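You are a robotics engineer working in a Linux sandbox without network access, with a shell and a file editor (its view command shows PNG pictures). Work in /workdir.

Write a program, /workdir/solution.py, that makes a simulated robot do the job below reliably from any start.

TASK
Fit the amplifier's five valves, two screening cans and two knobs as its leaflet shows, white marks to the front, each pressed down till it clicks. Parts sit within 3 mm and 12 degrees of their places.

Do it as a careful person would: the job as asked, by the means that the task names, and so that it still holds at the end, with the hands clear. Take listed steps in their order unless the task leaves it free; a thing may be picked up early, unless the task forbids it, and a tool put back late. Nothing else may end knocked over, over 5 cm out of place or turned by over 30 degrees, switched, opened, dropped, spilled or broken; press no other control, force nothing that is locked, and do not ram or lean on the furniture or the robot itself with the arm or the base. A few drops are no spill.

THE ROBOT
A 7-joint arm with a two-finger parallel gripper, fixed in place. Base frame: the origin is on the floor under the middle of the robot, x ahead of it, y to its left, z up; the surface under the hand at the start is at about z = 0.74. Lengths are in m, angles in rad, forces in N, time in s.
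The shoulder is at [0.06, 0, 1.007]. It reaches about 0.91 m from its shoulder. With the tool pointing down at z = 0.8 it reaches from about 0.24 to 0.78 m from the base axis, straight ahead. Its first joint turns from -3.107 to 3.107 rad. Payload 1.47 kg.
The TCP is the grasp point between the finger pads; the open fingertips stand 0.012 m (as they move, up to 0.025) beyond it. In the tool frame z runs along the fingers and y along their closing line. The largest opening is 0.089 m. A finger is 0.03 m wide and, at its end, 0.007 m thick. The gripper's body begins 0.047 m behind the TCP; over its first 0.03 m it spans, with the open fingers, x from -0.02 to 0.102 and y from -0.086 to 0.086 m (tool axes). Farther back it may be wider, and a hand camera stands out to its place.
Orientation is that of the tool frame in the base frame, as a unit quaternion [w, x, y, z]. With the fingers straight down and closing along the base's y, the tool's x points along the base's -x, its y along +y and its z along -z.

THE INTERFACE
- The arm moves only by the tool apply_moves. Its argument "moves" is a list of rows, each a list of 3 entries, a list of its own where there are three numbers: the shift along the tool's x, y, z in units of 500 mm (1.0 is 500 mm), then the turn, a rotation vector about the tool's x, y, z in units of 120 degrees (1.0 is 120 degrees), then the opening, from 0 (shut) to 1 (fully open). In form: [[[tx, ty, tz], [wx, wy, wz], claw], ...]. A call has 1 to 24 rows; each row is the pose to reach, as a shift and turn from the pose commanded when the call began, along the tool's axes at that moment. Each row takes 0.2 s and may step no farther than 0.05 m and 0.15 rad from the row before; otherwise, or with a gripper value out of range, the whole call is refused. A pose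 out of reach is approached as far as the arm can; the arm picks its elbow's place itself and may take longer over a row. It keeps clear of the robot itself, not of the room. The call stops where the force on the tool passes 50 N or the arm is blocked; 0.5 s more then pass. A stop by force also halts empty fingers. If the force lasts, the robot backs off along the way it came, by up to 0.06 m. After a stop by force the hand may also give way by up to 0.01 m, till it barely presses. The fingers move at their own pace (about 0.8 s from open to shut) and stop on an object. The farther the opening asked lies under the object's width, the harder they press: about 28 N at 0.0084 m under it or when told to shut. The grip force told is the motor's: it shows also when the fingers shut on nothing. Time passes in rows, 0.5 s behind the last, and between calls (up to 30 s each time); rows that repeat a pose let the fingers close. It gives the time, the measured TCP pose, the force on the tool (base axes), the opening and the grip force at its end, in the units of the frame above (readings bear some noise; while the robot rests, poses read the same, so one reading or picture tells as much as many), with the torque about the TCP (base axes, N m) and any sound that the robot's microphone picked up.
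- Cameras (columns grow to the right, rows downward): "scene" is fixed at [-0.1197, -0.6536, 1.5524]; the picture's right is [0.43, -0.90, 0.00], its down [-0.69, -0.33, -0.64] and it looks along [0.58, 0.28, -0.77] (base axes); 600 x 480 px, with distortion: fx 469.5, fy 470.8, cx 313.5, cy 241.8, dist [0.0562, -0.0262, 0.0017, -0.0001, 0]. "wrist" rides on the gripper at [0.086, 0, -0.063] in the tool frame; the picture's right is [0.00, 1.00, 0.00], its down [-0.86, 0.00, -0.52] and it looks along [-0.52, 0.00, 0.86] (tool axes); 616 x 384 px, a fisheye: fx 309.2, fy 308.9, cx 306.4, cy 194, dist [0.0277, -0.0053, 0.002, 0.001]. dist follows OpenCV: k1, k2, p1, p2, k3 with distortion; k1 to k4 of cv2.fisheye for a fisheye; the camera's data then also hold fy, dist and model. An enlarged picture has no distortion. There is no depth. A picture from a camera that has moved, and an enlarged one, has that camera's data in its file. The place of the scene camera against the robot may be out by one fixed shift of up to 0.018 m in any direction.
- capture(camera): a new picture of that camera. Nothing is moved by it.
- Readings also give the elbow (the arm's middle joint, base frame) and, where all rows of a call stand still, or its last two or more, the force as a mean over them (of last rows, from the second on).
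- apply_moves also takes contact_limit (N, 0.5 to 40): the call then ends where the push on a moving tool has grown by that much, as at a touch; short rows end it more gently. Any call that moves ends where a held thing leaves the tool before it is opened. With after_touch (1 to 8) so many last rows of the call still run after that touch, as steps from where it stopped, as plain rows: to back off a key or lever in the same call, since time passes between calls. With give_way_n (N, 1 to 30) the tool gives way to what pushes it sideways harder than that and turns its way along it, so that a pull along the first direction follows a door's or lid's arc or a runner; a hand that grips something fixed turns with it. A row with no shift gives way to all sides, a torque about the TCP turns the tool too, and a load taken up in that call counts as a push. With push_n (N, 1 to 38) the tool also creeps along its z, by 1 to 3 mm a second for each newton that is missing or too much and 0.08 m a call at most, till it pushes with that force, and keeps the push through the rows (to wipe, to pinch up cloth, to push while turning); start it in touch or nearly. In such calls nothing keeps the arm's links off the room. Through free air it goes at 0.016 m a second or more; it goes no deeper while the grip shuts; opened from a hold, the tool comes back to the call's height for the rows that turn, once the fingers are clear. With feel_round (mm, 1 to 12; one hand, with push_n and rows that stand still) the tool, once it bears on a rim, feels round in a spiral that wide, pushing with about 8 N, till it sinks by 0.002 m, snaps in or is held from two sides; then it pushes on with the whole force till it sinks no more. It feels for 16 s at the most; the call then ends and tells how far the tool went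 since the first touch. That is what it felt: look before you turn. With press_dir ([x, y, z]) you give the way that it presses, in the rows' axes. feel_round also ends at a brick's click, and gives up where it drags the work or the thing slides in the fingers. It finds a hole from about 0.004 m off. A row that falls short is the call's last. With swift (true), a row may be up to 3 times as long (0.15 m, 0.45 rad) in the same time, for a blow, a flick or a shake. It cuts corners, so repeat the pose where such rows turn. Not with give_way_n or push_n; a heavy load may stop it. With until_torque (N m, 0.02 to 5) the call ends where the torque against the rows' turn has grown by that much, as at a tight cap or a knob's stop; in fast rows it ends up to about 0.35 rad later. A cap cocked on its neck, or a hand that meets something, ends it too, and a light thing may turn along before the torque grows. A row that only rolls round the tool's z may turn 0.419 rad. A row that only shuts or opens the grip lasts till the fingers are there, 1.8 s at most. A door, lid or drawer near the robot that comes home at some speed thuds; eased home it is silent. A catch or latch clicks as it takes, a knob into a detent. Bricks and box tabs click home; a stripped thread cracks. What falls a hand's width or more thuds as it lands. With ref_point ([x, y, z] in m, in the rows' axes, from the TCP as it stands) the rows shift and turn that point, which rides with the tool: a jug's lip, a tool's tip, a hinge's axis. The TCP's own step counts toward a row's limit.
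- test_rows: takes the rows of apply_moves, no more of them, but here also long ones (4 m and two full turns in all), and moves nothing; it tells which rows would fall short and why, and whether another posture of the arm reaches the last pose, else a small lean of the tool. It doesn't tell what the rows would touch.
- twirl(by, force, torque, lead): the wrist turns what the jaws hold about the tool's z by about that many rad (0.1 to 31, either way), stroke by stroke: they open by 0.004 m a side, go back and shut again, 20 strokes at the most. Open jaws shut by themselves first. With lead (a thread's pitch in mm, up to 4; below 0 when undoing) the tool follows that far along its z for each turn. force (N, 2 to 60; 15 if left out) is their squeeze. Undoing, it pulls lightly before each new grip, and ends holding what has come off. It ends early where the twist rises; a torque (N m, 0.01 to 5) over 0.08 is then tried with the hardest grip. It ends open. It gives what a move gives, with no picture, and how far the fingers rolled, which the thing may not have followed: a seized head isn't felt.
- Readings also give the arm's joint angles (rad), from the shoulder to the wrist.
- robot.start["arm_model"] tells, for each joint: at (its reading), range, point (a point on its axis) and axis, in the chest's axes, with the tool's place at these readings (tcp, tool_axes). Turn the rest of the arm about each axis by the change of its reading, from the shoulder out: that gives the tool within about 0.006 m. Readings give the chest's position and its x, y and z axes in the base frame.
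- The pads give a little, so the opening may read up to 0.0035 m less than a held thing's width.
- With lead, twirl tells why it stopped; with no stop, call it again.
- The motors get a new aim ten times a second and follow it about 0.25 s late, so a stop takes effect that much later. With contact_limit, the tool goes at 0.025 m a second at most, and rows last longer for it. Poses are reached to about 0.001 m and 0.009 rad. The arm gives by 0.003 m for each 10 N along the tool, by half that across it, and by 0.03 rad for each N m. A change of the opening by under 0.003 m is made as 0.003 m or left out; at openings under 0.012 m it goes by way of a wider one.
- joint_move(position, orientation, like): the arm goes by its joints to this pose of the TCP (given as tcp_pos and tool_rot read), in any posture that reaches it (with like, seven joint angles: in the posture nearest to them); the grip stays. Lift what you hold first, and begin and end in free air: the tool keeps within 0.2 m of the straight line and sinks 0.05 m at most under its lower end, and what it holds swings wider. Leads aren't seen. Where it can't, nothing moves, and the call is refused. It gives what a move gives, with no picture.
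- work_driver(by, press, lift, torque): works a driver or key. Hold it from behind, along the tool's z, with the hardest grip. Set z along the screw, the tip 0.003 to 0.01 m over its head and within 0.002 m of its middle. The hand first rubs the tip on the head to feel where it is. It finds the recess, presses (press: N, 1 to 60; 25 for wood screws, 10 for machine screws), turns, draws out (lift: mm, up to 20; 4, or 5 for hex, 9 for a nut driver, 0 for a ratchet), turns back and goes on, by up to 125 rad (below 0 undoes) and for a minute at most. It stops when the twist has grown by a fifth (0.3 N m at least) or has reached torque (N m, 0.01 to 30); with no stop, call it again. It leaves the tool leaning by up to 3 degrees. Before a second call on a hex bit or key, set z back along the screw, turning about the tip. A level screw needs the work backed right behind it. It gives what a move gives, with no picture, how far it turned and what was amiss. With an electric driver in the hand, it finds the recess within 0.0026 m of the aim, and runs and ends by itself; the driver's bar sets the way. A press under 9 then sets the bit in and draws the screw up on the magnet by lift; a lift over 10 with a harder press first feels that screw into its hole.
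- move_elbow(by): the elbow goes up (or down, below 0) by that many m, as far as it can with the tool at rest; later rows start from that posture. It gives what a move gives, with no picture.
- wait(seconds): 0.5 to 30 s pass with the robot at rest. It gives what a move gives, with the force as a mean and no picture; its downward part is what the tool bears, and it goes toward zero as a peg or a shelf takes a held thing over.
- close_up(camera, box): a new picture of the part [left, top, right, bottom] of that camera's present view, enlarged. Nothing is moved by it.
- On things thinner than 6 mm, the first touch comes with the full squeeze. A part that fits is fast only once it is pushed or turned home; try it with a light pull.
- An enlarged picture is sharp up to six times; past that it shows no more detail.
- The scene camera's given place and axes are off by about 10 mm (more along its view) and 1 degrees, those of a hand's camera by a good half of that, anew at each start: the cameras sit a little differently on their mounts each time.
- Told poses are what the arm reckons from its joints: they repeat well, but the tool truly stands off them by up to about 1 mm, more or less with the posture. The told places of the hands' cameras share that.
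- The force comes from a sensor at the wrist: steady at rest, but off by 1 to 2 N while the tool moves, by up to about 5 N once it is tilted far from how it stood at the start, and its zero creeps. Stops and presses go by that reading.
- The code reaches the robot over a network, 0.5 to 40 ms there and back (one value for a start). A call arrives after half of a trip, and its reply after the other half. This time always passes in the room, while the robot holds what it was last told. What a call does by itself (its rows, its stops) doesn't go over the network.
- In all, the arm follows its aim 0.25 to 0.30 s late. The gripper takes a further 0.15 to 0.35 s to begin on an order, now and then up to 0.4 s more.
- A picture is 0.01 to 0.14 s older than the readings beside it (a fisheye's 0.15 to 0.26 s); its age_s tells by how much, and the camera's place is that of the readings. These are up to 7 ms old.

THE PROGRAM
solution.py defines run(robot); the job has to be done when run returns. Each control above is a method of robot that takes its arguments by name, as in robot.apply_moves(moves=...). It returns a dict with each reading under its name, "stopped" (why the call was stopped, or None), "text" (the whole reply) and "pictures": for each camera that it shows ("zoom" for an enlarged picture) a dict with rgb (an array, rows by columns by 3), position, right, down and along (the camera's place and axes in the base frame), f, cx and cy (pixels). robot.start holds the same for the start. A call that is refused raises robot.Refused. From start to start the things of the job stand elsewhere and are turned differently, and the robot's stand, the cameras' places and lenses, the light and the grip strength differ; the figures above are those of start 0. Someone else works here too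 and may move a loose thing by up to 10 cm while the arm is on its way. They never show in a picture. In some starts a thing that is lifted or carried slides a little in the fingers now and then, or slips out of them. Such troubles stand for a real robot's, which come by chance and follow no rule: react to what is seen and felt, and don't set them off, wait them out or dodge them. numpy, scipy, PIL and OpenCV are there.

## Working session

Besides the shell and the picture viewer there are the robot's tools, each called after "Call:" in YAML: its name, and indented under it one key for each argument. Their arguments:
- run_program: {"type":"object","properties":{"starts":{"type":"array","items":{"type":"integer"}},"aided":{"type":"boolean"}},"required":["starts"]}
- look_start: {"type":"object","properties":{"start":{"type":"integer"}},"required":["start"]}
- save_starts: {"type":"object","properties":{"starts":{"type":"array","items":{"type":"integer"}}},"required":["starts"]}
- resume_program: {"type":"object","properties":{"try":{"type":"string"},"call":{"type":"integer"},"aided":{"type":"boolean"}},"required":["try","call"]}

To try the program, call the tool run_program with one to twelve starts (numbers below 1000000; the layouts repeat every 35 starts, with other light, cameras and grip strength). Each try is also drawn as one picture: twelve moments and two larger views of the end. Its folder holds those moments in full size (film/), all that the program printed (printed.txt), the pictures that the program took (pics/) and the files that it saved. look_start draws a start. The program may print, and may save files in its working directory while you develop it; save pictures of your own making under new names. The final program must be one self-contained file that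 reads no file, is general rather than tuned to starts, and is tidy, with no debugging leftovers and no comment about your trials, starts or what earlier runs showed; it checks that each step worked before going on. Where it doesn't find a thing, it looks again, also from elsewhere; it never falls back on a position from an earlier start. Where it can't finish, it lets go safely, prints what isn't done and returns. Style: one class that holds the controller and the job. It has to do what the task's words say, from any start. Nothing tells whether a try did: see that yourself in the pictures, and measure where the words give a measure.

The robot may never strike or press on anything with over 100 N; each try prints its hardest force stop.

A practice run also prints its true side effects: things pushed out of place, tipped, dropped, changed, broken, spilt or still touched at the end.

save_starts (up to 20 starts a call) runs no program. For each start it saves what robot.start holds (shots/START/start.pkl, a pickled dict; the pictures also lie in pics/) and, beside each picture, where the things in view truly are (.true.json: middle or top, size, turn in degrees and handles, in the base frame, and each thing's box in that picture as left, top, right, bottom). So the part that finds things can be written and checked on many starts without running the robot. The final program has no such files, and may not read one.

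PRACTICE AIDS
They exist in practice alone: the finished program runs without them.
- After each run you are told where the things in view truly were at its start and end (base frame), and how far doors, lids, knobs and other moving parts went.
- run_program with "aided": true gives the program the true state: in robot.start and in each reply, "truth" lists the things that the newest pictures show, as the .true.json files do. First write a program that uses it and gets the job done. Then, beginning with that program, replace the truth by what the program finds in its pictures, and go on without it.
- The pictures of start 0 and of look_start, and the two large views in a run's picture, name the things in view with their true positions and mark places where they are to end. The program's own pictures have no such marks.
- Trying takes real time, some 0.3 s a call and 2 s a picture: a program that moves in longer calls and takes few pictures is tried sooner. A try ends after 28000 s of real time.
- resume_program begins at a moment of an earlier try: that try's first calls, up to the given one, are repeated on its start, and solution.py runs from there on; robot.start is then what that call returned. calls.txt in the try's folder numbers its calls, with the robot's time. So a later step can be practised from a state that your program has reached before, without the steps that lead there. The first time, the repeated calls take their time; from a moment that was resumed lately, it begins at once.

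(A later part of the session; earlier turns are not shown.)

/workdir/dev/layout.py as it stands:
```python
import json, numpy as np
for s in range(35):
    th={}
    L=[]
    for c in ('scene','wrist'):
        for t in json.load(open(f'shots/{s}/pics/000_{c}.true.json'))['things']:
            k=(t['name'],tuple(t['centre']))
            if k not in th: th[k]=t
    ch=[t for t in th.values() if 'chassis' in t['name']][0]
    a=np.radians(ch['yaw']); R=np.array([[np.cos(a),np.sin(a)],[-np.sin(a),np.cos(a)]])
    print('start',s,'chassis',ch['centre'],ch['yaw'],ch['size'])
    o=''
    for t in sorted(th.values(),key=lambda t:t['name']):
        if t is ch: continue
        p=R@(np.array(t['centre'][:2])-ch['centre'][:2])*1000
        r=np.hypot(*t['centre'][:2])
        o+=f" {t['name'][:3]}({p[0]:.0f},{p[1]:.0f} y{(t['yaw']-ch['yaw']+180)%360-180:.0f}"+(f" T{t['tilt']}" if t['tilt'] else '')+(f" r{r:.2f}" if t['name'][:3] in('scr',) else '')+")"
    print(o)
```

```bash
cd /workdir; sed -i "s/    ch=\[t for t in th.values() if 'chassis' in t\['name'\]\]\[0\]/    ch=[t for t in th.values() if 'chassis' in t['name']]\n    if not ch:\n        print('start',s,'no chassis',[(t['name'][:3],t['centre'][:2],t['yaw'],t['tilt']) for t in th.values()]); continue\n    ch=ch[0]/" dev/layout.py; python3 dev/layout.py | tail -n +13 | sed 's/\[0.344, 0.194, 0.104\]//'; python3 - <<'E'
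import json
for t in json.load(open('/workdir/shots/1/pics/000_scene.true.json'))['things']:
    if 'leaf' in t['name']: print(t)
E
```

```text
start 6 no chassis [('bro', [0.687, 0.163], -71.0, 0), ('bla', [0.612, 0.164], -41.0, 0), ('bla', [0.64, -0.308], -142.0, 0), ('red', [0.565, -0.305], -57.0, 0), ('red', [0.537, 0.166], -126.0, 0), ('scr', [0.579, 0.241], -80.0, 0), ('scr', [0.584, -0.439], -124.0, 0), ('poi', [0.428, 0.265], -112.0, 0), ('poi', [0.458, -0.426], -17.0, 0), ('lon', [0.612, 0.164], -91.0, 0)]
start 7 no chassis [('bro', [0.633, 0.226], -67.0, 0), ('bla', [0.558, 0.223], -37.0, 0), ('bla', [0.578, -0.259], -146.0, 0), ('red', [0.504, -0.252], -61.0, 0), ('red', [0.483, 0.22], -122.0, 0), ('scr', [0.712, 0.216], -72.0, 0), ('scr', [0.673, -0.31], -100.0, 0), ('poi', [0.37, 0.215], -162.0, 0), ('poi', [0.608, -0.39], 155.0, 0), ('lon', [0.558, 0.223], -87.0, 0)]
start 8 chassis [0.6, -0.12, 0.792] -90.0 
 bla(-228,-5 y48) bla(242,56 y-45) bro(-225,70 y18) poi(-328,-116 y22) poi(344,-10 y80) red(249,-19 y40) red(-231,-80 y-37) scr(-334,64 y2 r0.70) scr(225,-108 y-17 r0.60) sho(245,18 y5)
start 9 chassis [0.6, 0.08, 0.792] -90.0 
 bla(-239,-46 y50) bla(243,-30 y-49) bro(-239,29 y20) poi(-323,-129 y-47) poi(336,-76 y71) red(244,-105 y36) red(-240,-121 y-35) scr(-361,14 y31 r0.76) scr(303,91 y5 r0.73) sho(244,-67 y1)
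start 10 no chassis [('bro', [0.732, 0.165], -65.0, 0), ('bla', [0.658, 0.159], -35.0, 0), ('bla', [0.623, -0.316], -146.0, 0), ('red', [0.549, -0.307], -61.0, 0), ('red', [0.583, 0.152], -120.0, 0), ('scr', [0.688, 0.277], -63.0, 0), ('scr', [0.64, -0.391], -96.0, 0), ('poi', [0.607, 0.267], -124.0, 0), ('poi', [0.441, -0.28], 158.0, 0)]
start 11 chassis [0.6, 0.03, 0.792] -90.0 
 bla(-231,-9 y48) bla(234,46 y-48) bro(-229,66 y18) lon(-231,-9 y-2) poi(-283,-185 y-82) poi(242,-181 y87) red(236,-29 y37) red(-234,-84 y-37) scr(-355,-12 y-15 T90 r0.70) scr(338,-26 y-9 r0.65) sho(235,9 y2)
start 12 chassis [0.65, -0.12, 0.792] -90.0 
 bla(-234,-16 y53) bla(226,-13 y-50) bro(-238,59 y23) lon(-234,-16 y3) poi(-345,-157 y-92) poi(355,-67 y131) red(226,-88 y35) red(-231,-91 y-32) scr(-337,-26 y-9 r0.66) scr(291,71 y17 r0.83)
start 13 chassis [0.6, -0.17, 0.792] -90.0 
 bla(-236,-44 y55) bla(229,20 y-47) bro(-243,31 y25) poi(-344,-138 y-30) poi(227,-163 y88) red(233,-55 y38) red(-230,-119 y-30) scr(-374,3 y79 T90 r0.64) scr(329,42 y-7 T90 r0.81) sho(231,-18 y3)
start 14 no chassis [('bro', [0.684, 0.172], -72.0, 0), ('bla', [0.609, 0.175], -42.0, 0), ('bla', [0.6, -0.311], -147.0, 0), ('red', [0.525, -0.302], -62.0, 0), ('red', [0.534, 0.178], -127.0, 0), ('scr', [0.657, 0.269], -81.0, 0), ('scr', [0.656, -0.423], 119.0, 90), ('poi', [0.461, 0.26], 47.0, 0), ('poi', [0.426, -0.285], 1.0, 0), ('lon', [0.609, 0.175], -92.0, 0)]
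start 15 chassis [0.6, -0.02, 0.792] -90.0 
 bla(-241,22 y54) bla(228,-52 y-50) bro(-247,97 y24) poi(-198,-205 y-52) poi(326,4 y47) red(229,-127 y35) red(-236,-53 y-31) scr(-326,-20 y29 r0.66) scr(280,67 y-12 r0.73) sho(228,-90 y0)
start 16 chassis [0.6, -0.12, 0.792] -90.0 
 bla(-242,23 y55) bla(242,-19 y-49) bro(-248,97 y25) lon(-242,23 y5) poi(-268,-204 y20) poi(238,-196 y22) red(243,-94 y36) red(-237,-52 y-30) scr(-330,-149 y-2 r0.50) scr(358,28 y-26 r0.79)
start 17 chassis [0.6, -0.17, 0.792] -90.0 
 bla(-240,-15 y50) bla(232,-0 y-55) bro(-240,60 y20) poi(-237,-205 y-50) poi(344,-143 y-142) red(226,-75 y30) red(-240,-90 y-35) scr(-322,37 y-113 T90 r0.65) scr(369,3 y21 r0.81) sho(229,-38 y-5)
start 18 chassis [0.6, -0.02, 0.792] -90.0 
 amp(-7,297 y-1) bla(-235,38 y45) bla(231,63 y-40) bro(-228,113 y15) lon(-235,38 y-5) poi(-340,-176 y-33) poi(253,-104 y-7) red(244,-11 y45) red(-242,-36 y-40) scr(-329,18 y-20 r0.69) scr(382,61 y53 T90 r0.77) sho(237,26 y10)
start 19 chassis [0.55, -0.07, 0.792] -90.0 
 bla(-233,-2 y53) bla(227,67 y-48) bro(-237,73 y23) lon(-233,-2 y3) poi(-379,-67 y-70) poi(324,24 y72) red(230,-8 y37) red(-228,-76 y-32) scr(-329,5 y13 r0.61) scr(329,92 y7 r0.76)
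start 20 chassis [0.55, -0.07, 0.792] -90.0 
 bla(-244,-43 y50) bla(229,-9 y-53) bro(-244,32 y20) lon(-244,-43 y0) poi(-223,-210 y-39) poi(296,-191 y-53) red(225,-83 y32) red(-244,-118 y-35) scr(-354,-12 y-4 r0.61) scr(357,63 y-125 T90 r0.75) sho(227,-46 y-3)
start 21 chassis [0.6, -0.17, 0.792] -90.0 
 bla(-230,36 y51) bla(223,-1 y-49) bro(-232,111 y21) poi(-200,-151 y-21) poi(334,-68 y75) red(224,-76 y36) red(-229,-39 y-34) scr(-359,72 y16 r0.70) scr(336,10 y-5 T90 r0.79) sho(223,-39 y1)
start 22 chassis [0.6, -0.12, 0.792] -90.0 
 bla(-236,-25 y57) bla(240,17 y-55) bro(-245,50 y27) lon(-236,-25 y7) poi(-275,-201 y8) poi(363,-126 y-64) red(233,-57 y30) red(-228,-99 y-28) scr(-324,19 y14 r0.65) scr(384,29 y24 T90 r0.81) sho(236,-20 y-5)
start 23 chassis [0.65, -0.17, 0.792] -90.0 
 bla(-235,20 y55) bla(226,-99 y-50) bro(-242,95 y25) poi(-205,-183 y-63) poi(312,-74 y-79) red(226,-174 y35) red(-228,-55 y-30) scr(-369,-2 y-32 r0.68) scr(282,58 y26 r0.84) sho(226,-137 y0)
start 24 chassis [0.6, -0.17, 0.792] -90.0 
 bla(-240,20 y49) bla(224,38 y-49) bro(-239,95 y19) poi(-302,-144 y-58) poi(233,-206 y47) red(225,-37 y36) red(-241,-55 y-36) scr(-324,-16 y-28 r0.60) scr(362,-12 y-16 r0.79) sho(225,-0 y1)
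start 25 no chassis [('bro', [0.595, 0.158], -77.0, 0), ('bla', [0.521, 0.167], -47.0, 0), ('bla', [0.65, -0.305], -145.0, 0), ('red', [0.575, -0.299], -60.0, 0), ('red', [0.446, 0.175], -132.0, 0), ('scr', [0.677, 0.285], -89.0, 0), ('scr', [0.631, -0.399], -146.0, 90), ('poi', [0.54, 0.276], -179.0, 0), ('poi', [0.451, -0.342], -43.0, 0), ('sho', [0.612, -0.302], -95.0, 0)]
start 26 no chassis [('bro', [0.588, 0.509], -71.0, 0), ('bla', [0.513, 0.51], -41.0, 0), ('bla', [0.735, 0.003], -148.0, 0), ('red', [0.661, 0.014], -63.0, 0), ('red', [0.438, 0.511], -126.0, 0), ('scr', [0.586, 0.618], -99.0, 0), ('scr', [0.463, 0.03], -53.0, 0), ('poi', [0.361, 0.567], 177.0, 0), ('poi', [0.522, -0.101], -9.0, 0)]
start 27 chassis [0.6, -0.07, 0.792] -90.0 
 bla(-226,-9 y50) bla(225,9 y-51) bro(-226,66 y20) lon(-226,-9 y0) poi(-267,-234 y-79) poi(239,-210 y38) red(224,-66 y34) red(-226,-84 y-35) scr(-343,25 y49 T90 r0.68) scr(317,-32 y13 r0.69) sho(225,-29 y-1)
start 28 chassis [0.65, -0.02, 0.792] -90.0 
 bla(-233,-8 y46) bla(240,47 y-53) bro(-229,67 y16) poi(-307,-177 y-31) poi(347,-2 y122) red(243,-22 y-5) red(-238,-83 y-39) scr(-337,-12 y163 T90 r0.71) scr(328,65 y26 r0.80)
start 29 chassis [0.55, -0.02, 0.792] -90.0 
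 bla(-230,-13 y48) bla(250,-3 y-50) bro(-227,62 y18) lon(-230,-13 y-2) poi(-212,-228 y-33) poi(370,-17 y74) red(250,-78 y35) red(-233,-88 y-37) scr(-348,49 y-105 T90 r0.68) scr(364,51 y-21 r0.71)
start 30 no chassis [('bro', [0.724, 0.205], -74.0, 0), ('bla', [0.649, 0.21], -44.0, 0), ('bla', [0.61, -0.253], -140.0, 0), ('red', [0.535, -0.252], -55.0, 0), ('red', [0.574, 0.214], -129.0, 0), ('scr', [0.581, 0.309], -170.0, 90), ('scr', [0.63, -0.374], -121.0, 90), ('poi', [0.415, 0.311], -180.0, 0), ('poi', [0.482, -0.353], -42.0, 0), ('sho', [0.572, -0.252], -90.0, 0)]
start 31 chassis [0.65, -0.02, 0.792] -90.0 
 bla(-228,-11 y53) bla(228,121 y-41) bro(-233,64 y23) poi(-337,-177 y-93) poi(236,-117 y81) red(241,47 y44) red(-224,-86 y-32) scr(-320,-22 y-11 r0.70) scr(368,-20 y19 r0.74)
start 32 chassis [0.55, -0.07, 0.792] -90.0 
 amp(40,258 y-4) bla(-230,-80 y49) bla(235,21 y-49) bro(-228,-5 y19) poi(-328,-44 y-21) poi(343,-117 y29) red(236,-54 y36) red(-231,-155 y-36) scr(-250,94 y-160 T90 r0.67) scr(350,31 y22 r0.72) sho(236,-16 y1)
start 33 chassis [0.6, -0.02, 0.792] -90.0 
 bla(-235,-11 y46) bla(247,1 y-53) bro(-230,64 y16) lon(-235,-11 y-4) poi(-358,-94 y-32) poi(300,-228 y22) red(243,-74 y32) red(-241,-86 y-39) scr(-361,27 y10 r0.71) scr(348,-16 y-13 r0.69)
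start 34 chassis [0.6, -0.02, 0.792] -90.0 
 bla(-237,39 y54) bla(241,-0 y-58) bro(-243,114 y24) poi(-322,-186 y4) poi(331,-131 y47) red(231,-75 y27) red(-232,-36 y-31) scr(-347,12 y20 r0.69) scr(367,40 y11 r0.75) sho(236,-38 y-8)
{'name': 'amplifier leaflet', 'centre': [0.834, -0.122, 0.873], 'size': [0.42, 0.193, 0.265], 'yaw': -92.0, 'tilt': 0, 'foot_top_z': [0.74, 1.005], 'box': [55, 70, 278, 327]}
```

```bash
cd /workdir; cat > dev/base.py <<'E'
import numpy as np, cv2, pickle
from scipy.spatial.transform import Rotation as Rot
def quatR(q): return Rot.from_quat([q[1],q[2],q[3],q[0]]).as_matrix()
def Rquat(R):
    q=Rot.from_matrix(R).as_quat(); return [float(q[3]),float(q[0]),float(q[1]),float(q[2])]
def Rz(a): return Rot.from_rotvec([0,0,a]).as_matrix()
def Ry(a): return Rot.from_rotvec([0,a,0]).as_matrix()
DOWN=np.diag([-1.,1,-1])
def tool(yaw,pitch=0.):
    return Rz(yaw)@Ry(-pitch)@DOWN
class B:
    def __init__(s,robot):
        s.r=robot; s.last=robot.start; s.p=np.array(robot.start['tcp_pos']); s.R=quatR(robot.start['tool_rot']); s.g=1.0; s.n=0
    def rows(s,p,R,g,step=0.045,rstep=0.14,n=None):
        d=s.R.T@(np.array(p)-s.p); w=Rot.from_matrix(s.R.T@R).as_rotvec()
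        if n is None: n=int(max(1,np.ceil(np.linalg.norm(d)/step),np.ceil(np.linalg.norm(w)/rstep)))
        return [[list(d*k/n/0.5),list(w*k/n/np.radians(120)),g] for k in range(1,n+1)]
    def go(s,p,R=None,g=None,step=0.045,hold=0,**kw):
        R=s.R if R is None else R; g=s.g if g is None else g
        while True:
            rows=s.rows(p,R,g,step)
            more=len(rows)+hold>24
            rows=rows[:20] if more else rows+[rows[-1]]*hold
            s.last=o=s.r.apply_moves(moves=rows,**kw); s.g=g
            s.p=s.p+s.R@np.array(rows[-1][0])*0.5; s.R=s.R@Rot.from_rotvec(np.array(rows[-1][1])*np.radians(120)).as_matrix()
            if o['stopped'] or 'push_n' in kw:
                s.p=np.array(o['tcp_pos']); s.R=quatR(o['tool_rot']); return o
            if not more: return o
    def save(s,name,o):
        pickle.dump(o,open(name+'.pkl','wb'))
        for c,p in o['pictures'].items(): cv2.imwrite(f'{name}_{c}.png',p['rgb'][:,:,::-1])
    def zoom(s,name,cam,box):
        o=s.r.close_up(camera=cam,box=[int(b) for b in box]); s.save(name,o); return o
    def cap(s,name,cam='wrist'):
        o=s.r.capture(camera=cam); s.save(name,o); return o
def proj(c,P):
    P=np.atleast_2d(P)-c['position']; X=np.stack([P@c['right'],P@c['down'],P@c['along']],1)
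    K=np.array([[c['f'],0,c['cx']],[0,c.get('fy',c['f']),c['cy']],[0,0,1]])
    if c.get('model')=='fisheye': return cv2.fisheye.projectPoints(X[:,None],np.zeros(3),np.zeros(3),K,np.array(c['dist'],float))[0][:,0]
    return cv2.projectPoints(X,np.zeros(3),np.zeros(3),K,np.array(c.get('dist',np.zeros(5)),float))[0][:,0]
E
cat dev/base.py > solution.py; cat >> solution.py <<'E'
def run(robot):
    b=B(robot)
    o=b.go([0.60,-0.12,1.04],tool(0,0.45))
    print(o['text']); print({k:v for k,v in o.items() if k not in('text','pictures')}, o['pictures'].keys())
    c=b.cap('a')['pictures']['wrist']
    o=b.zoom('l0','wrist',[130,60,490,300]); print(o['text']); print({k:(v if k!='rgb' else v.shape) for k,v in o['pictures']['zoom'].items()})
    for i,(x,y) in enumerate([(150,90),(300,90),(150,180),(300,180)]):
        b.zoom(f'l{i+1}','wrist',[x,y,x+170,y+110])
    b.go([0.56,-0.12,0.98],tool(0,-0.4))
    c=b.cap('b')['pictures']['wrist']
    b.zoom('c0','wrist',[100,40,520,340])
E
```

```text
(no output)
```

Call:
run_program:
  starts: [1]
  aided: true

```text
start 1: the program ran to its end; ended at 4 s after 10 calls; force stops 0; side effects: none; picture: runs/004_start1/film.png
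truly, at the start (base frame, m): brown based valve middle [0.667, 0.104, 0.798], turned -69.0 degrees; black based valve middle [0.592, 0.103, 0.796], turned -39.0 degrees; black based valve middle [0.629, -0.347, 0.796], turned -137.0 degrees; red valve middle [0.554, -0.351, 0.784], turned -52.0 degrees; red valve middle [0.517, 0.102, 0.784], turned -124.0 degrees; screening can middle [0.614, 0.202, 0.76], turned 38.0 degrees; screening can middle [0.664, -0.467, 0.76], turned 151.0 degrees; pointer knob middle [0.517, 0.215, 0.749], turned 129.0 degrees; pointer knob middle [0.409, -0.422, 0.749], turned -42.0 degrees; short valve rack middle [0.592, -0.349, 0.751], turned -87.0 degrees; amplifier chassis middle [0.6, -0.12, 0.792], turned -90.0 degrees; amplifier leaflet middle [0.834, -0.122, 0.873], turned -92.0 degrees
truly, at the end (base frame, m): brown based valve middle [0.667, 0.104, 0.798], turned -69.0 degrees; black based valve middle [0.592, 0.103, 0.796], turned -39.0 degrees; black based valve middle [0.629, -0.347, 0.796], turned -137.0 degrees; red valve middle [0.554, -0.351, 0.784], turned -52.0 degrees; red valve middle [0.517, 0.102, 0.784], turned -124.0 degrees; screening can middle [0.614, 0.202, 0.76], turned 38.0 degrees; screening can middle [0.664, -0.467, 0.76], turned 151.0 degrees; pointer knob middle [0.517, 0.215, 0.749], turned 129.0 degrees; pointer knob middle [0.409, -0.422, 0.749], turned -42.0 degrees; amplifier chassis middle [0.6, -0.12, 0.792], turned -90.0 degrees; amplifier leaflet middle [0.834, -0.122, 0.873], turned -92.0 degrees; long valve rack middle [0.592, 0.103, 0.751], turned -89.0 degrees; short valve rack middle [0.592, -0.349, 0.751], turned -87.0 degrees
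s': [-0.386, -0.054, 0.134, 2.049, 0.178, 0.717, 2.787], 'elbow': [0.0961, -0.007, 1.3021], "joints allow a turn about the tool's z of": [0.175, -5.76], 'chest position': [-0.0001, 0.0, 1.0068], 'chest axes': [[1.0, 0.0, 0.0], [0.0, 1.0, 0.0], [0.0, 0.0, 1.0]], 'truth': [{'name': 'brown based valve', 'centre': [0.667, 0.104, 0.798], 'size': [0.042, 0.041, 0.1], 'yaw': -69.0, 'tilt': 0, 'foot_top_z': [0.748, 0.848]}, {'name': 'black based valve', 'centre': [0.592, 0.103, 0.796], 'size': [0.032, 0.032, 0.096], 'yaw': -39.0, 'tilt': 0, 'foot_top_z': [0.748, 0.844]}, {'name': 'black based valve', 'centre': [0.629, -0.347, 0.796], 'size': [0.032, 0.032, 0.096], 'yaw': -137.0, 'tilt': 0, 'foot_top_z': [0.748, 0.844]}, {'name': 'red valve', 'centre': [0.554, -0.351, 0.784], 'size': [0.032, 0.032, 0.072], 'yaw': -52.0, 'tilt': 0, 'foot_top_z': [0.748, 0.82]}, {'name': 'red valve', 'centre': [0.517, 0.102, 0.784], 'size': [0.032, 0.032, 0.072], 'yaw': -124.0, 'tilt': 0, 'foot_top_z': [0.748, 0.82]}, {'name': 'screening can', 'centre': [0.614, 0.202, 0.76], 'size': [0.041, 0.041, 0.08], 'yaw': 38.0, 'tilt': 90, 'foot_top_z': [0.74, 0.781]}, {'name': 'screening can', 'centre': [0.664, -0.467, 0.76], 'size': [0.041, 0.041, 0.08], 'yaw': 151.0, 'tilt': 90, 'foot_top_z': [0.74, 0.781]}, {'name': 'pointer knob', 'centre': [0.517, 0.215, 0.749], 'size': [0.032, 0.034, 0.019], 'yaw': 129.0, 'tilt': 0, 'foot_top_z': [0.74, 0.759]}, {'name': 'pointer knob', 'centre': [0.409, -0.422, 0.749], 'size': [0.032, 0.034, 0.019], 'yaw': -42.0, 'tilt': 0, 'foot_top_z': [0.74, 0.759]}, {'name': 'amplifier chassis', 'centre': [0.6, -0.12, 0.792], 'size': [0.344, 0.194, 0.104], 'yaw': -90.0, 'tilt': 0, 'foot_top_z': [0.74, 0.844]}, {'name': 'amplifier leaflet', 'centre': [0.834, -0.122, 0.873], 'size':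 [0.42, 0.193, 0.265], 'yaw': -92.0, 'tilt': 0, 'foot_top_z': [0.74, 1.005]}, {'name': 'long valve rack', 'centre': [0.592, 0.103, 0.751], 'size': [0.064, 0.225, 0.022], 'yaw': -89.0, 'tilt': 0, 'foot_top_z': [0.74, 0.762]}, {'name': 'short valve rack', 'centre': [0.592, -0.349, 0.751], 'size': [0.064, 0.15, 0.022], 'yaw': -87.0, 'tilt': 0, 'foot_top_z': [0.74, 0.762]}]} dict_keys([])
1.43 times; it has an f, cx and cy of its own
{'position': array([ 0.4961, -0.1186,  1.0602]), 'right': array([0.0014, 1.    , 0.003 ]), 'down': array([ 0.5458, -0.0033,  0.8379]), 'along': array([ 8.379e-01,  5.000e-04, -5.459e-01]), 'f': 441.0, 'cx': 300.1, 'cy': 334.4, 'age_s': 0.175, 'rgb': (616, 616, 3)}
```

```bash
cd /workdir; ls runs/004_start1 runs/004_start1/pics; cat runs/004_start1/calls.txt; head -c 900 runs/004_start1/printed.txt
```

```text
runs/004_start1:
a.pkl
a_wrist.png
b.pkl
b_wrist.png
c0.pkl
c0_zoom.png
calls.txt
film
film.png
l0.pkl
l0_zoom.png
l1.pkl
l1_zoom.png
l2.pkl
l2_zoom.png
l3.pkl
l3_zoom.png
l4.pkl
l4_zoom.png
pics
printed.txt
solution.py

runs/004_start1/pics:
000_scene.json
000_scene.png
000_wrist.json
000_wrist.png
002_wrist.json
002_wrist.png
003_zoom.json
003_zoom.png
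004_zoom.json
004_zoom.png
005_zoom.json
005_zoom.png
006_zoom.json
006_zoom.png
007_zoom.json
007_zoom.png
009_wrist.json
009_wrist.png
010_zoom.json
010_zoom.png
1 1.5 s apply_moves
2 1.6 s capture
3 1.6 s close_up
4 1.6 s close_up
5 1.7 s close_up
6 1.7 s close_up
7 1.8 s close_up
8 3.9 s apply_moves
9 3.9 s capture
10 4.0 s close_up
clock: 1.5
tcp_pos: [0.6002, -0.1199, 1.0405]
tool_rot: [0.222, 0.002, 0.975, 0.001]
force: [0.0, -0.1, 0.5]
wrist_torque: [0.01, 0.03, -0.01]
gripper_width: 0.0888
gripper_force: 0.0
joint angles: [-0.386, -0.054, 0.134, 2.049, 0.178, 0.717, 2.787]
elbow: [0.0961, -0.007, 1.3021]
joints allow a turn about the tool's z of: [0.175, -5.76]
chest position: [-0.0001, 0.0, 1.0068]
chest axes: [[1.0, 0.0, 0.0], [0.0, 1.0, 0.0], [0.0, 0.0, 1.0]]
{'stopped': None, 'clock': 1.5, 'tcp_pos': [0.6002, -0.1199, 1.0405], 'tool_rot': [0.222, 0.002, 0.975, 0.001], 'force': [0.0, -0.1, 0.5], 'wrist_torque': [0.01, 0.03, -0.01], 'gripper_width': 0.0888, 'gripper_force': 0.0, 'joint angles': [-0.386, -0.054, 0.134, 2.049, 0.178, 0.717, 2.787], 'elbow': [0.0961, -0.007, 1.3021], "joints allow a turn about the tool's z of": [0.175, -5.76], 'chest position': [-0.0001, 0.0, 1.0068], 'chest axes': [[1.0, 0.0, 0
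```

View /workdir/runs/004_start1/l0_zoom.png

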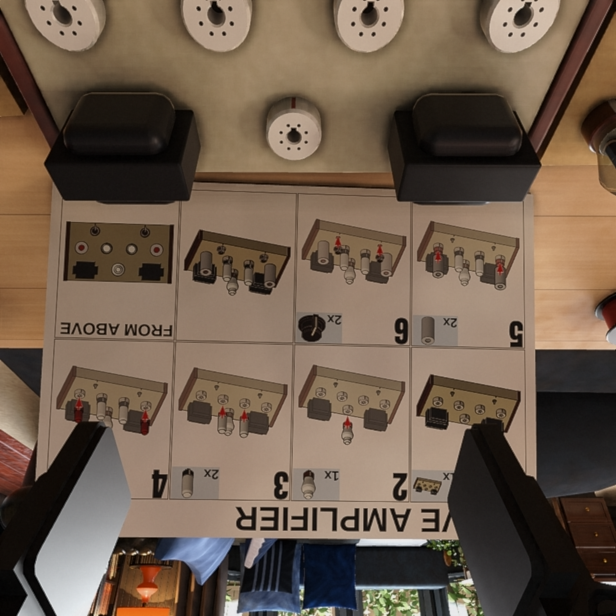

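```bash
cd /workdir; python3 - <<'E'
import cv2, numpy as np
r='runs/004_start1/'
I=[cv2.imread(r+f'l{i}_zoom.png')[::-1,::-1] for i in (4,3,2,1)]
cv2.imwrite('view/a.png',np.vstack([np.hstack(I[:2]),np.hstack(I[2:])]))
E
```

```text
(no output)
```

View /workdir/view/a.png

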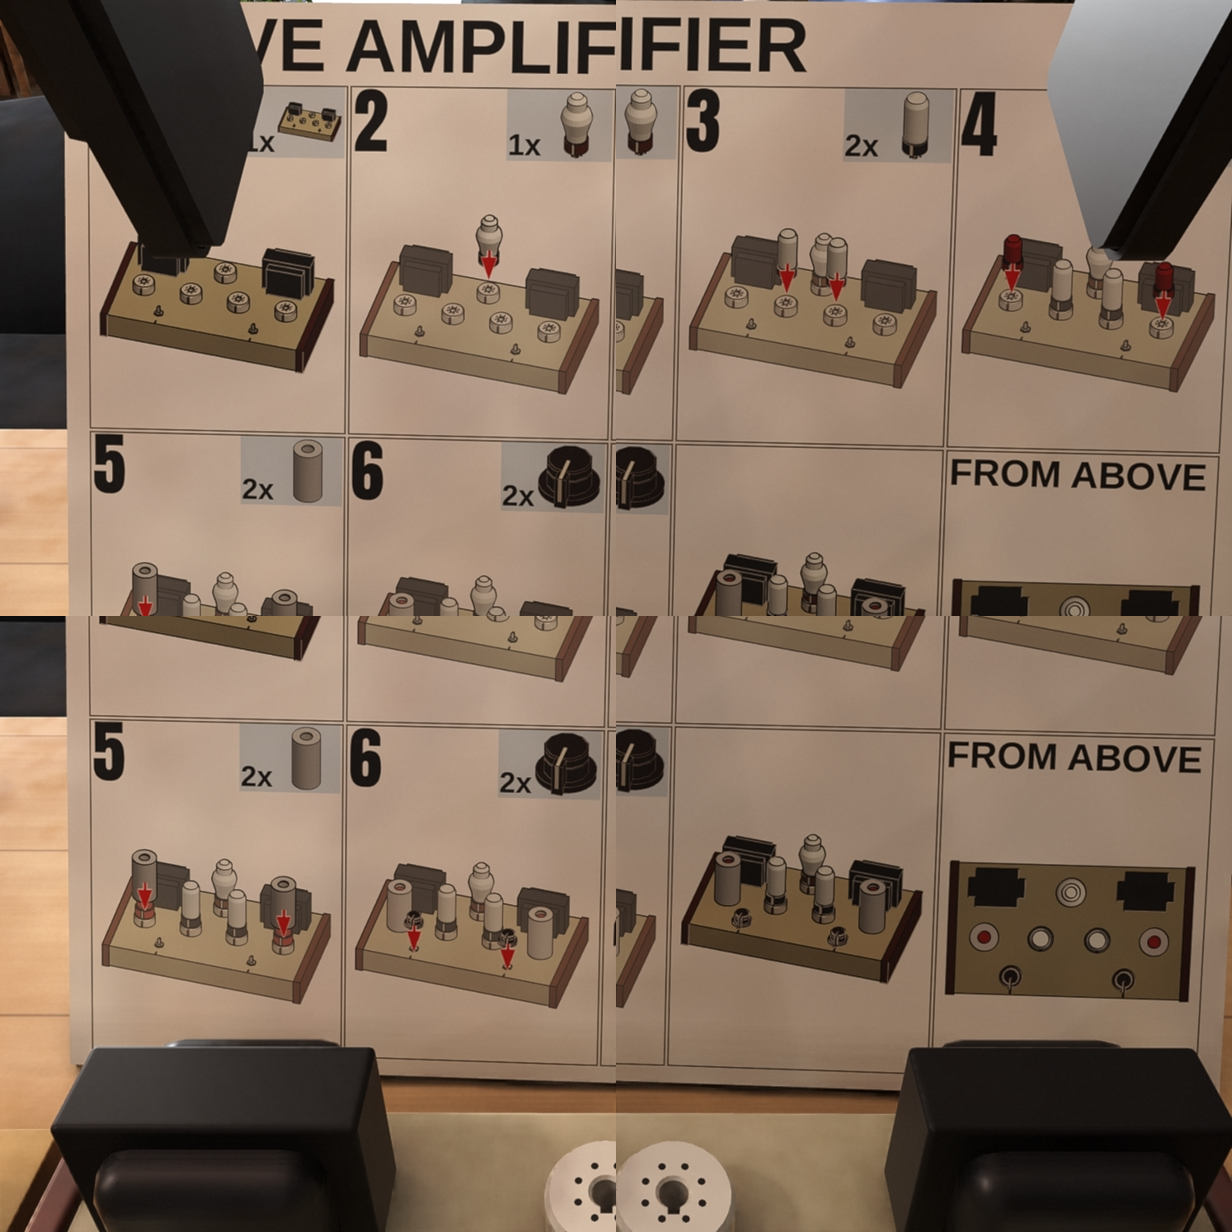

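View /workdir/runs/004_start1/c0_zoom.png

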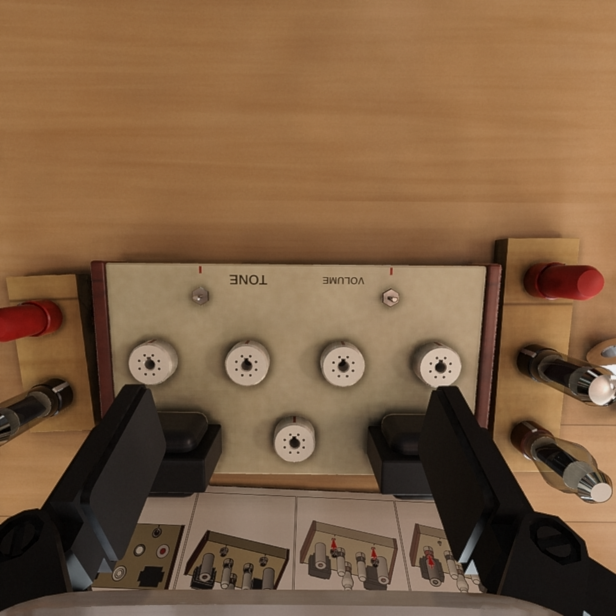

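```bash
cd /workdir; cat >> dev/base.py <<'E'
CAMP=np.array([0.086,0,-0.063]); 
def look(b,name,target,yaw,elev,dist,half,off=0.0):
    """camera looks at target from direction elev (deg above horizontal), heading yaw"""
    pitch=np.radians(90-elev-31.2+off)
    R=tool(np.radians(yaw),pitch)
    d=Rz(np.radians(yaw))@np.array([np.cos(np.radians(elev)),0,-np.sin(np.radians(elev))])
    p=np.array(target)-d*dist-R@CAMP
    print(name,'tcp',p.round(3))
    if np.linalg.norm(p[:2]-b.p[:2])>0.03 or True:
        b.go([b.p[0],b.p[1],max(b.p[2],0.95)]); b.go([p[0],p[1],max(p[2],0.95)],R)
    b.go(p,R,hold=2)
    c=b.cap(name+'w')['pictures']['wrist']
    u=proj(c,target)[0]; h=half/dist*309
    return b.zoom(name,'wrist',[u[0]-h,u[1]-h,u[0]+h,u[1]+h])
E
cat dev/base.py > solution.py; cat >> solution.py <<'E'
def run(robot):
    b=B(robot)
    look(b,'s1',[0.59,-0.083,0.81],0,60,0.17,0.03)
    look(b,'s2',[0.535,-0.045,0.80],0,60,0.17,0.03)
    look(b,'s3',[0.535,-0.045,0.80],0,30,0.20,0.03,off=-10)
    look(b,'v1',[0.517,0.102,0.785],0,35,0.22,0.05,off=-10)
    look(b,'v2',[0.592,0.103,0.795],35,35,0.22,0.06,off=-10)
    look(b,'v3',[0.667,0.104,0.795],35,35,0.22,0.06,off=-10)
    look(b,'k1',[0.409,-0.422,0.75],-45,45,0.17,0.03)
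    look(b,'c1',[0.664,-0.467,0.76],-70,45,0.2,0.055)
    look(b,'c2',[0.614,0.202,0.76],90,45,0.25,0.055)
E
```

```text
(no output)
```

Call:
run_program:
  starts: [1]
  aided: true

```text
start 1: the program ran to its end; ended at 41 s after 45 calls; force stops 0; side effects: none; picture: runs/005_start1/film.png
truly, at the start (base frame, m): brown based valve middle [0.667, 0.104, 0.798], turned -69.0 degrees; black based valve middle [0.592, 0.103, 0.796], turned -39.0 degrees; black based valve middle [0.629, -0.347, 0.796], turned -137.0 degrees; red valve middle [0.554, -0.351, 0.784], turned -52.0 degrees; red valve middle [0.517, 0.102, 0.784], turned -124.0 degrees; screening can middle [0.614, 0.202, 0.76], turned 38.0 degrees; screening can middle [0.664, -0.467, 0.76], turned 151.0 degrees; pointer knob middle [0.517, 0.215, 0.749], turned 129.0 degrees; pointer knob middle [0.409, -0.422, 0.749], turned -42.0 degrees; short valve rack middle [0.592, -0.349, 0.751], turned -87.0 degrees; amplifier chassis middle [0.6, -0.12, 0.792], turned -90.0 degrees; amplifier leaflet middle [0.834, -0.122, 0.873], turned -92.0 degrees
truly, at the end (base frame, m): brown based valve middle [0.667, 0.104, 0.798], turned -69.0 degrees; black based valve middle [0.592, 0.103, 0.796], turned -39.0 degrees; red valve middle [0.517, 0.102, 0.784], turned -124.0 degrees; screening can middle [0.614, 0.202, 0.76], turned 38.0 degrees; screening can middle [0.664, -0.467, 0.76], turned 151.0 degrees; pointer knob middle [0.517, 0.215, 0.749], turned 129.0 degrees; pointer knob middle [0.409, -0.422, 0.749], turned -42.0 degrees; long valve rack middle [0.592, 0.103, 0.751], turned -89.0 degrees; amplifier chassis middle [0.6, -0.12, 0.792], turned -90.0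 degrees; amplifier leaflet middle [0.834, -0.122, 0.873], turned -92.0 degrees
s1 tcp [ 0.59  -0.083  0.892]
s2 tcp [ 0.535 -0.045  0.882]
s3 tcp [ 0.464 -0.045  0.868]
v1 tcp [0.435 0.102 0.871]
v2 tcp [0.525 0.056 0.881]
v3 tcp [0.6   0.057 0.881]
k1 tcp [ 0.394 -0.407  0.83 ]
c1 tcp [ 0.649 -0.427  0.861]
c2 tcp [0.614 0.124 0.896]
```

```bash
cd /workdir; cat > dev/mont.py <<'E'
import sys, cv2, numpy as np
# usage: mont.py out cols size files...
out,cols,size=sys.argv[1],int(sys.argv[2]),int(sys.argv[3]); fs=sys.argv[4:]
I=[]
for f in fs:
    im=cv2.imread(f); h,w=im.shape[:2]; im=cv2.resize(im,(size,int(size*h/w)),interpolation=cv2.INTER_AREA if size<w else cv2.INTER_CUBIC)
    cv2.putText(im,f.split('/')[-1][:-4],(3,14),0,0.45,(0,255,255),1); I.append(im)
H=max(i.shape[0] for i in I)
I=[np.pad(i,((0,H-i.shape[0]),(0,0),(0,0))) for i in I]
while len(I)%cols: I.append(np.zeros_like(I[0]))
cv2.imwrite(out,np.vstack([np.hstack(I[i:i+cols]) for i in range(0,len(I),cols)]))
E
python3 dev/mont.py view/a.png 3 520 runs/005_start1/{s1,s2,s3,v1,v2,v3,k1,c1,c2}_zoom.png
```

```text
(no output)
```

View /workdir/view/a.png

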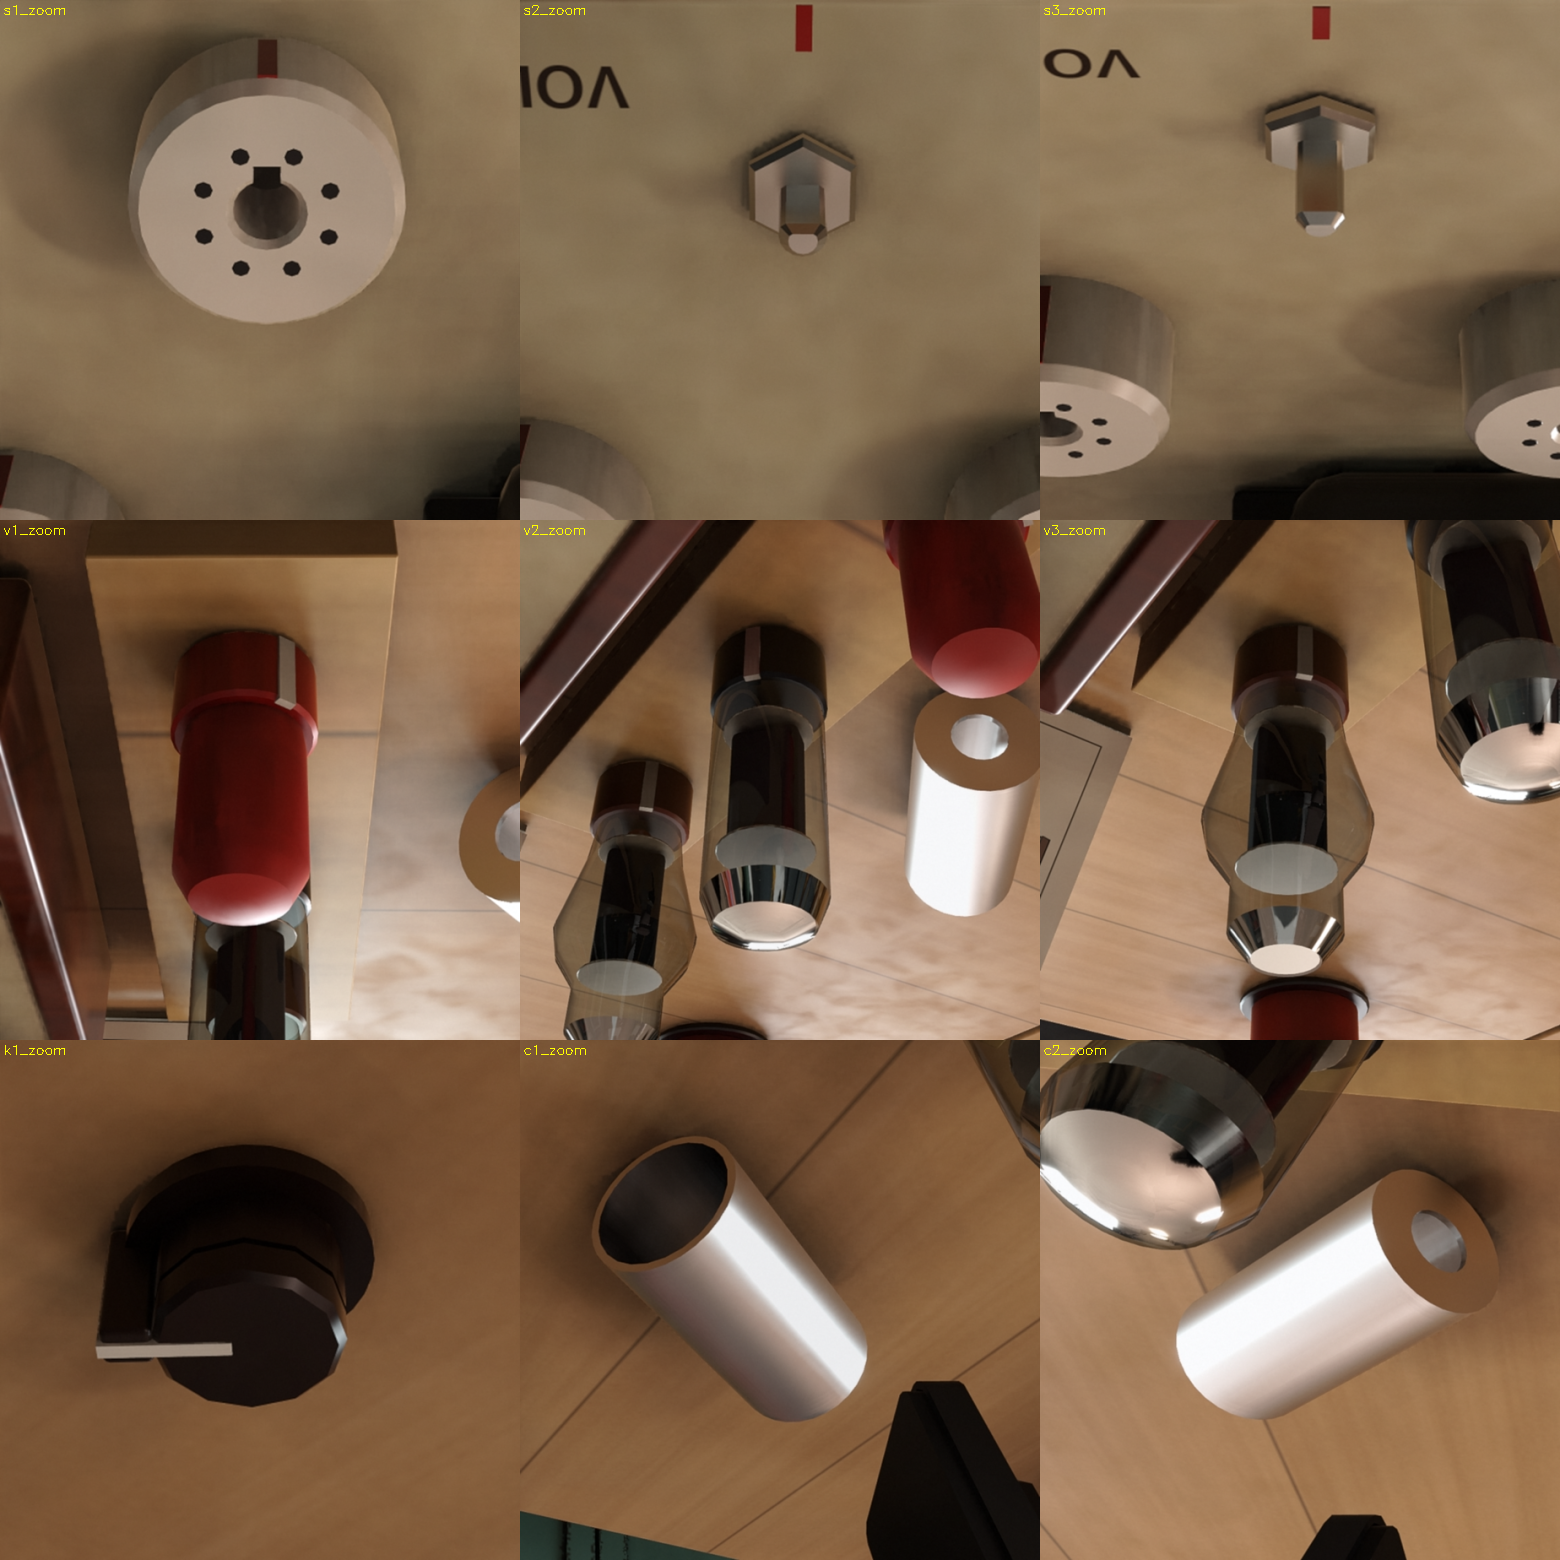

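```bash
cd /workdir; python3 - <<'E'
import pickle, json, numpy as np
for n in 's1 s2 s3 v1 v2 v3 k1 c1 c2'.split():
    o=pickle.load(open(f'runs/005_start1/{n}w.pkl','rb')); z=pickle.load(open(f'runs/005_start1/{n}.pkl','rb'))
    print(n,[k for k in o if k!='truth'], o['text'][:200] if n=='s1' else '', z['text'], {k:(round(v,1)) for k,v in z['pictures']['zoom'].items() if k in('f','cx','cy')}, z['pictures']['zoom']['along'], o['pictures']['wrist']['along'])
for s in (0,2,4,6,7,14,26,29,33):
    d=pickle.load(open(f'shots/{s}/start.pkl','rb')); print(s,d['tcp_pos'],d['joint angles'],d['chest position'],d['pictures']['wrist']['dist'], d['arm_model']['point'][0])
for s in (3,5,28):
    for t in json.load(open(f'shots/{s}/pics/000_scene.true.json'))['things']:
        if 'valve' in t['name']: print(s,t['name'],t['centre'],t['yaw'],t['tilt'],t['foot_top_z'])
print(set(t['foot_top_z'][0] for s in range(35) for t in json.load(open(f'shots/{s}/pics/000_scene.true.json'))['things']))
E
```

```text
s1 ['stopped', 'text', 'taken', 'pictures'] taken 5.53 times; it has an f, cx and cy of its own {'f': 1710.6, 'cx': 318.9, 'cy': 316.2} [ 5.016e-01  6.000e-04 -8.651e-01] [ 5.016e-01  6.000e-04 -8.651e-01]
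s2 ['stopped', 'text', 'taken', 'pictures']  5.53 times; it has an f, cx and cy of its own {'f': 1710.6, 'cx': 324.6, 'cy': 310.9} [ 5.016e-01  6.000e-04 -8.651e-01] [ 5.015e-01  6.000e-04 -8.651e-01]
s3 ['stopped', 'text', 'taken', 'pictures']  6.33 times; it has an f, cx and cy of its own {'f': 1958.5, 'cx': 320.5, 'cy': -44.8} [ 7.652e-01 -2.000e-04 -6.438e-01] [ 7.652e-01 -2.000e-04 -6.439e-01]
v1 ['stopped', 'text', 'taken', 'pictures']  4.09 times; it has an f, cx and cy of its own {'f': 1263.8, 'cx': 316.5, 'cy': 78.3} [ 0.7072 -0.0029 -0.7071] [ 0.7071 -0.0029 -0.7071]
v2 ['stopped', 'text', 'taken', 'pictures']  3.34 times; it has an f, cx and cy of its own {'f': 1032.8, 'cx': 311.3, 'cy': 116.3} [ 0.5803  0.4031 -0.7076] [ 0.5803  0.4031 -0.7076]
v3 ['stopped', 'text', 'taken', 'pictures']  3.36 times; it has an f, cx and cy of its own {'f': 1039.1, 'cx': 313.1, 'cy': 109.6} [ 0.5799  0.4036 -0.7077] [ 0.5799  0.4036 -0.7077]
k1 ['stopped', 'text', 'taken', 'pictures']  5.49 times; it has an f, cx and cy of its own {'f': 1698.0, 'cx': 321.5, 'cy': 310.8} [ 0.5028 -0.4948 -0.7088] [ 0.5028 -0.4947 -0.7088]
c1 ['stopped', 'text', 'taken', 'pictures']  3.25 times; it has an f, cx and cy of its own {'f': 1003.5, 'cx': 75.6, 'cy': 201.8} [ 0.3074 -0.6382 -0.7057] [ 0.3074 -0.6382 -0.7057]
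c2 ['stopped', 'text', 'taken', 'pictures']  3.48 times; it has an f, cx and cy of its own {'f': 1074.7, 'cx': 882.8, 'cy': 351.0} [-0.0692  0.702  -0.7089] [-0.0692  0.702  -0.7089]
0 [0.425, -0.3232, 1.0392] [-0.665, 0.028, -0.059, 1.801, 0.002, 1.312, 2.416] [0.0001, -0.0001, 1.0069] [ 0.0277 -0.0053  0.002   0.001 ] [0.06, 0.0, 0.0]
2 [0.3874, 0.0575, 1.0821] [1.344, -0.803, -0.754, 2.138, -0.517, 1.642, -2.414] [-0.0002, -0.0001, 1.0071] [ 0.0277 -0.0053  0.002   0.001 ] [0.06, 0.0, 0.0]
4 [0.4554, 0.0837, 1.014] [0.955, -0.321, -0.66, 2.159, -0.204, 1.246, -2.754] [-0.0, -0.0, 1.007] [ 0.0277 -0.0053  0.002   0.001 ] [0.06, 0.0, 0.0]
6 [0.4283, 0.2511, 1.1041] [0.609, -0.105, -0.009, 1.763, -0.002, 1.482, -2.541] [0.0, 0.0001, 1.0071] [ 0.0277 -0.0053  0.002   0.001 ] [0.06, 0.0, 0.0]
7 [0.4252, 0.3229, 1.0436] [0.691, 0.026, 0.033, 1.789, 0.0, 1.325, -2.416] [0.0, 0.0, 1.0069] [ 0.0277 -0.0053  0.002   0.001 ] [0.06, 0.0, 0.0]
14 [0.4557, 0.2032, 1.1038] [0.651, -0.11, -0.164, 1.768, -0.017, 1.482, -2.649] [0.0002, -0.0001, 1.0072] [ 0.0277 -0.0053  0.002   0.001 ] [0.06, 0.0, 0.0]
26 [0.1848, 0.3308, 1.0496] [1.229, -0.428, -0.016, 2.218, -0.007, 1.351, -1.923] [0.0002, 0.0001, 1.0071] [ 0.0277 -0.0053  0.002   0.001 ] [0.06, 0.0, 0.0]
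29 [0.3909, 0.0163, 1.1045] [1.482, -0.967, -0.789, 2.046, -0.648, 1.829, -2.372] [0.0001, 0.0001, 1.0071] [ 0.0277 -0.0053  0.002   0.001 ] [0.06, 0.0, 0.0]
33 [0.3638, 0.139, 1.1135] [1.227, -0.588, -0.548, 2.056, -0.293, 1.602, -2.395] [0.0001, 0.0001, 1.0069] [ 0.0277 -0.0053  0.002   0.001 ] [0.06, 0.0, 0.0]
3 brown based valve [0.691, 0.123, 0.798] -68.0 0 [0.748, 0.848]
3 black based valve [0.616, 0.119, 0.796] -38.0 0 [0.748, 0.844]
3 black based valve [0.585, -0.351, 0.796] -131.0 0 [0.748, 0.844]
3 red valve [0.511, -0.362, 0.784] -46.0 0 [0.748, 0.82]
3 red valve [0.549, 0.11, 0.784] 164.0 0 [0.748, 0.82]
5 brown based valve [0.608, 0.26, 0.798] 35.0 0 [0.748, 0.848]
5 black based valve [0.54, 0.26, 0.796] -38.0 0 [0.748, 0.844]
5 black based valve [0.599, -0.21, 0.796] -140.0 0 [0.748, 0.844]
5 red valve [0.524, -0.211, 0.784] -55.0 0 [0.748, 0.82]
5 red valve [0.465, 0.257, 0.784] -123.0 0 [0.748, 0.82]
5 short valve rack [0.561, -0.211, 0.751] -90.0 0 [0.74, 0.762]
5 long valve rack [0.54, 0.26, 0.751] -88.0 0 [0.74, 0.762]
28 brown based valve [0.717, 0.209, 0.798] -74.0 0 [0.748, 0.848]
28 black based valve [0.642, 0.213, 0.796] -44.0 0 [0.748, 0.844]
28 black based valve [0.697, -0.26, 0.796] -143.0 0 [0.748, 0.844]
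28 red valve [0.628, -0.263, 0.784] -95.0 0 [0.748, 0.82]
28 red valve [0.567, 0.218, 0.784] -129.0 0 [0.748, 0.82]
{0.748, 0.74}
```

```bash
cd /workdir; cat dev/base.py > solution.py; cat >> solution.py <<'E'
def st(b,tag=''):
    o=b.last; R=quatR(o['tool_rot'])
    print(tag,np.round(b.p,3),'err mm',np.round((np.array(o['tcp_pos'])-b.p)*1000,1),'rot',np.round(np.degrees(Rot.from_matrix(R@b.R.T).as_rotvec()),1),o['joint angles'],o['elbow'],o['stopped'],o['clock'])
def run(robot):
    b=B(robot)
    for x in (0.55,0.70):
      for y in (-0.3,-0.1,0,0.1,0.2,0.3,0.1,-0.1,-0.3):
        b.go([x,y,0.98],tool(0),hold=2); st(b)
    b.go([0.45,0.1,0.95],tool(0)); 
    print(robot.test_rows(moves=b.rows([0.45,0.4,0.95],tool(-0.5),1,n=3)))
    print(robot.test_rows(moves=b.rows([0.95,0.1,0.85],tool(0),1,n=3)))
    print(robot.test_rows(moves=b.rows([0.5,0.1,0.85],tool(0),1,n=1)))
    b.go([0.42,-0.05,0.92],tool(1.2))
    c=b.cap('s','scene')['pictures']['scene']
    for k,g in enumerate((1.0,0.55,0.35,0)):
        b.go(b.p,g=g,hold=6); print(g,b.last['gripper_width'],b.last['gripper_force'])
        u=proj(c,b.p+[0,0,0.06])[0]
        b.zoom(f'g{k}','scene',[u[0]-70,u[1]-70,u[0]+70,u[1]+70])
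        b.cap(f'w{k}')
    b.go(b.p,tool(2.9),g=1,hold=6)
    b.zoom(f'g4','scene',[u[0]-70,u[1]-70,u[0]+70,u[1]+70])
    b.go(b.p,g=0.35,hold=6)
    b.zoom(f'g5','scene',[u[0]-70,u[1]-70,u[0]+70,u[1]+70])
E
```

```text
(no output)
```

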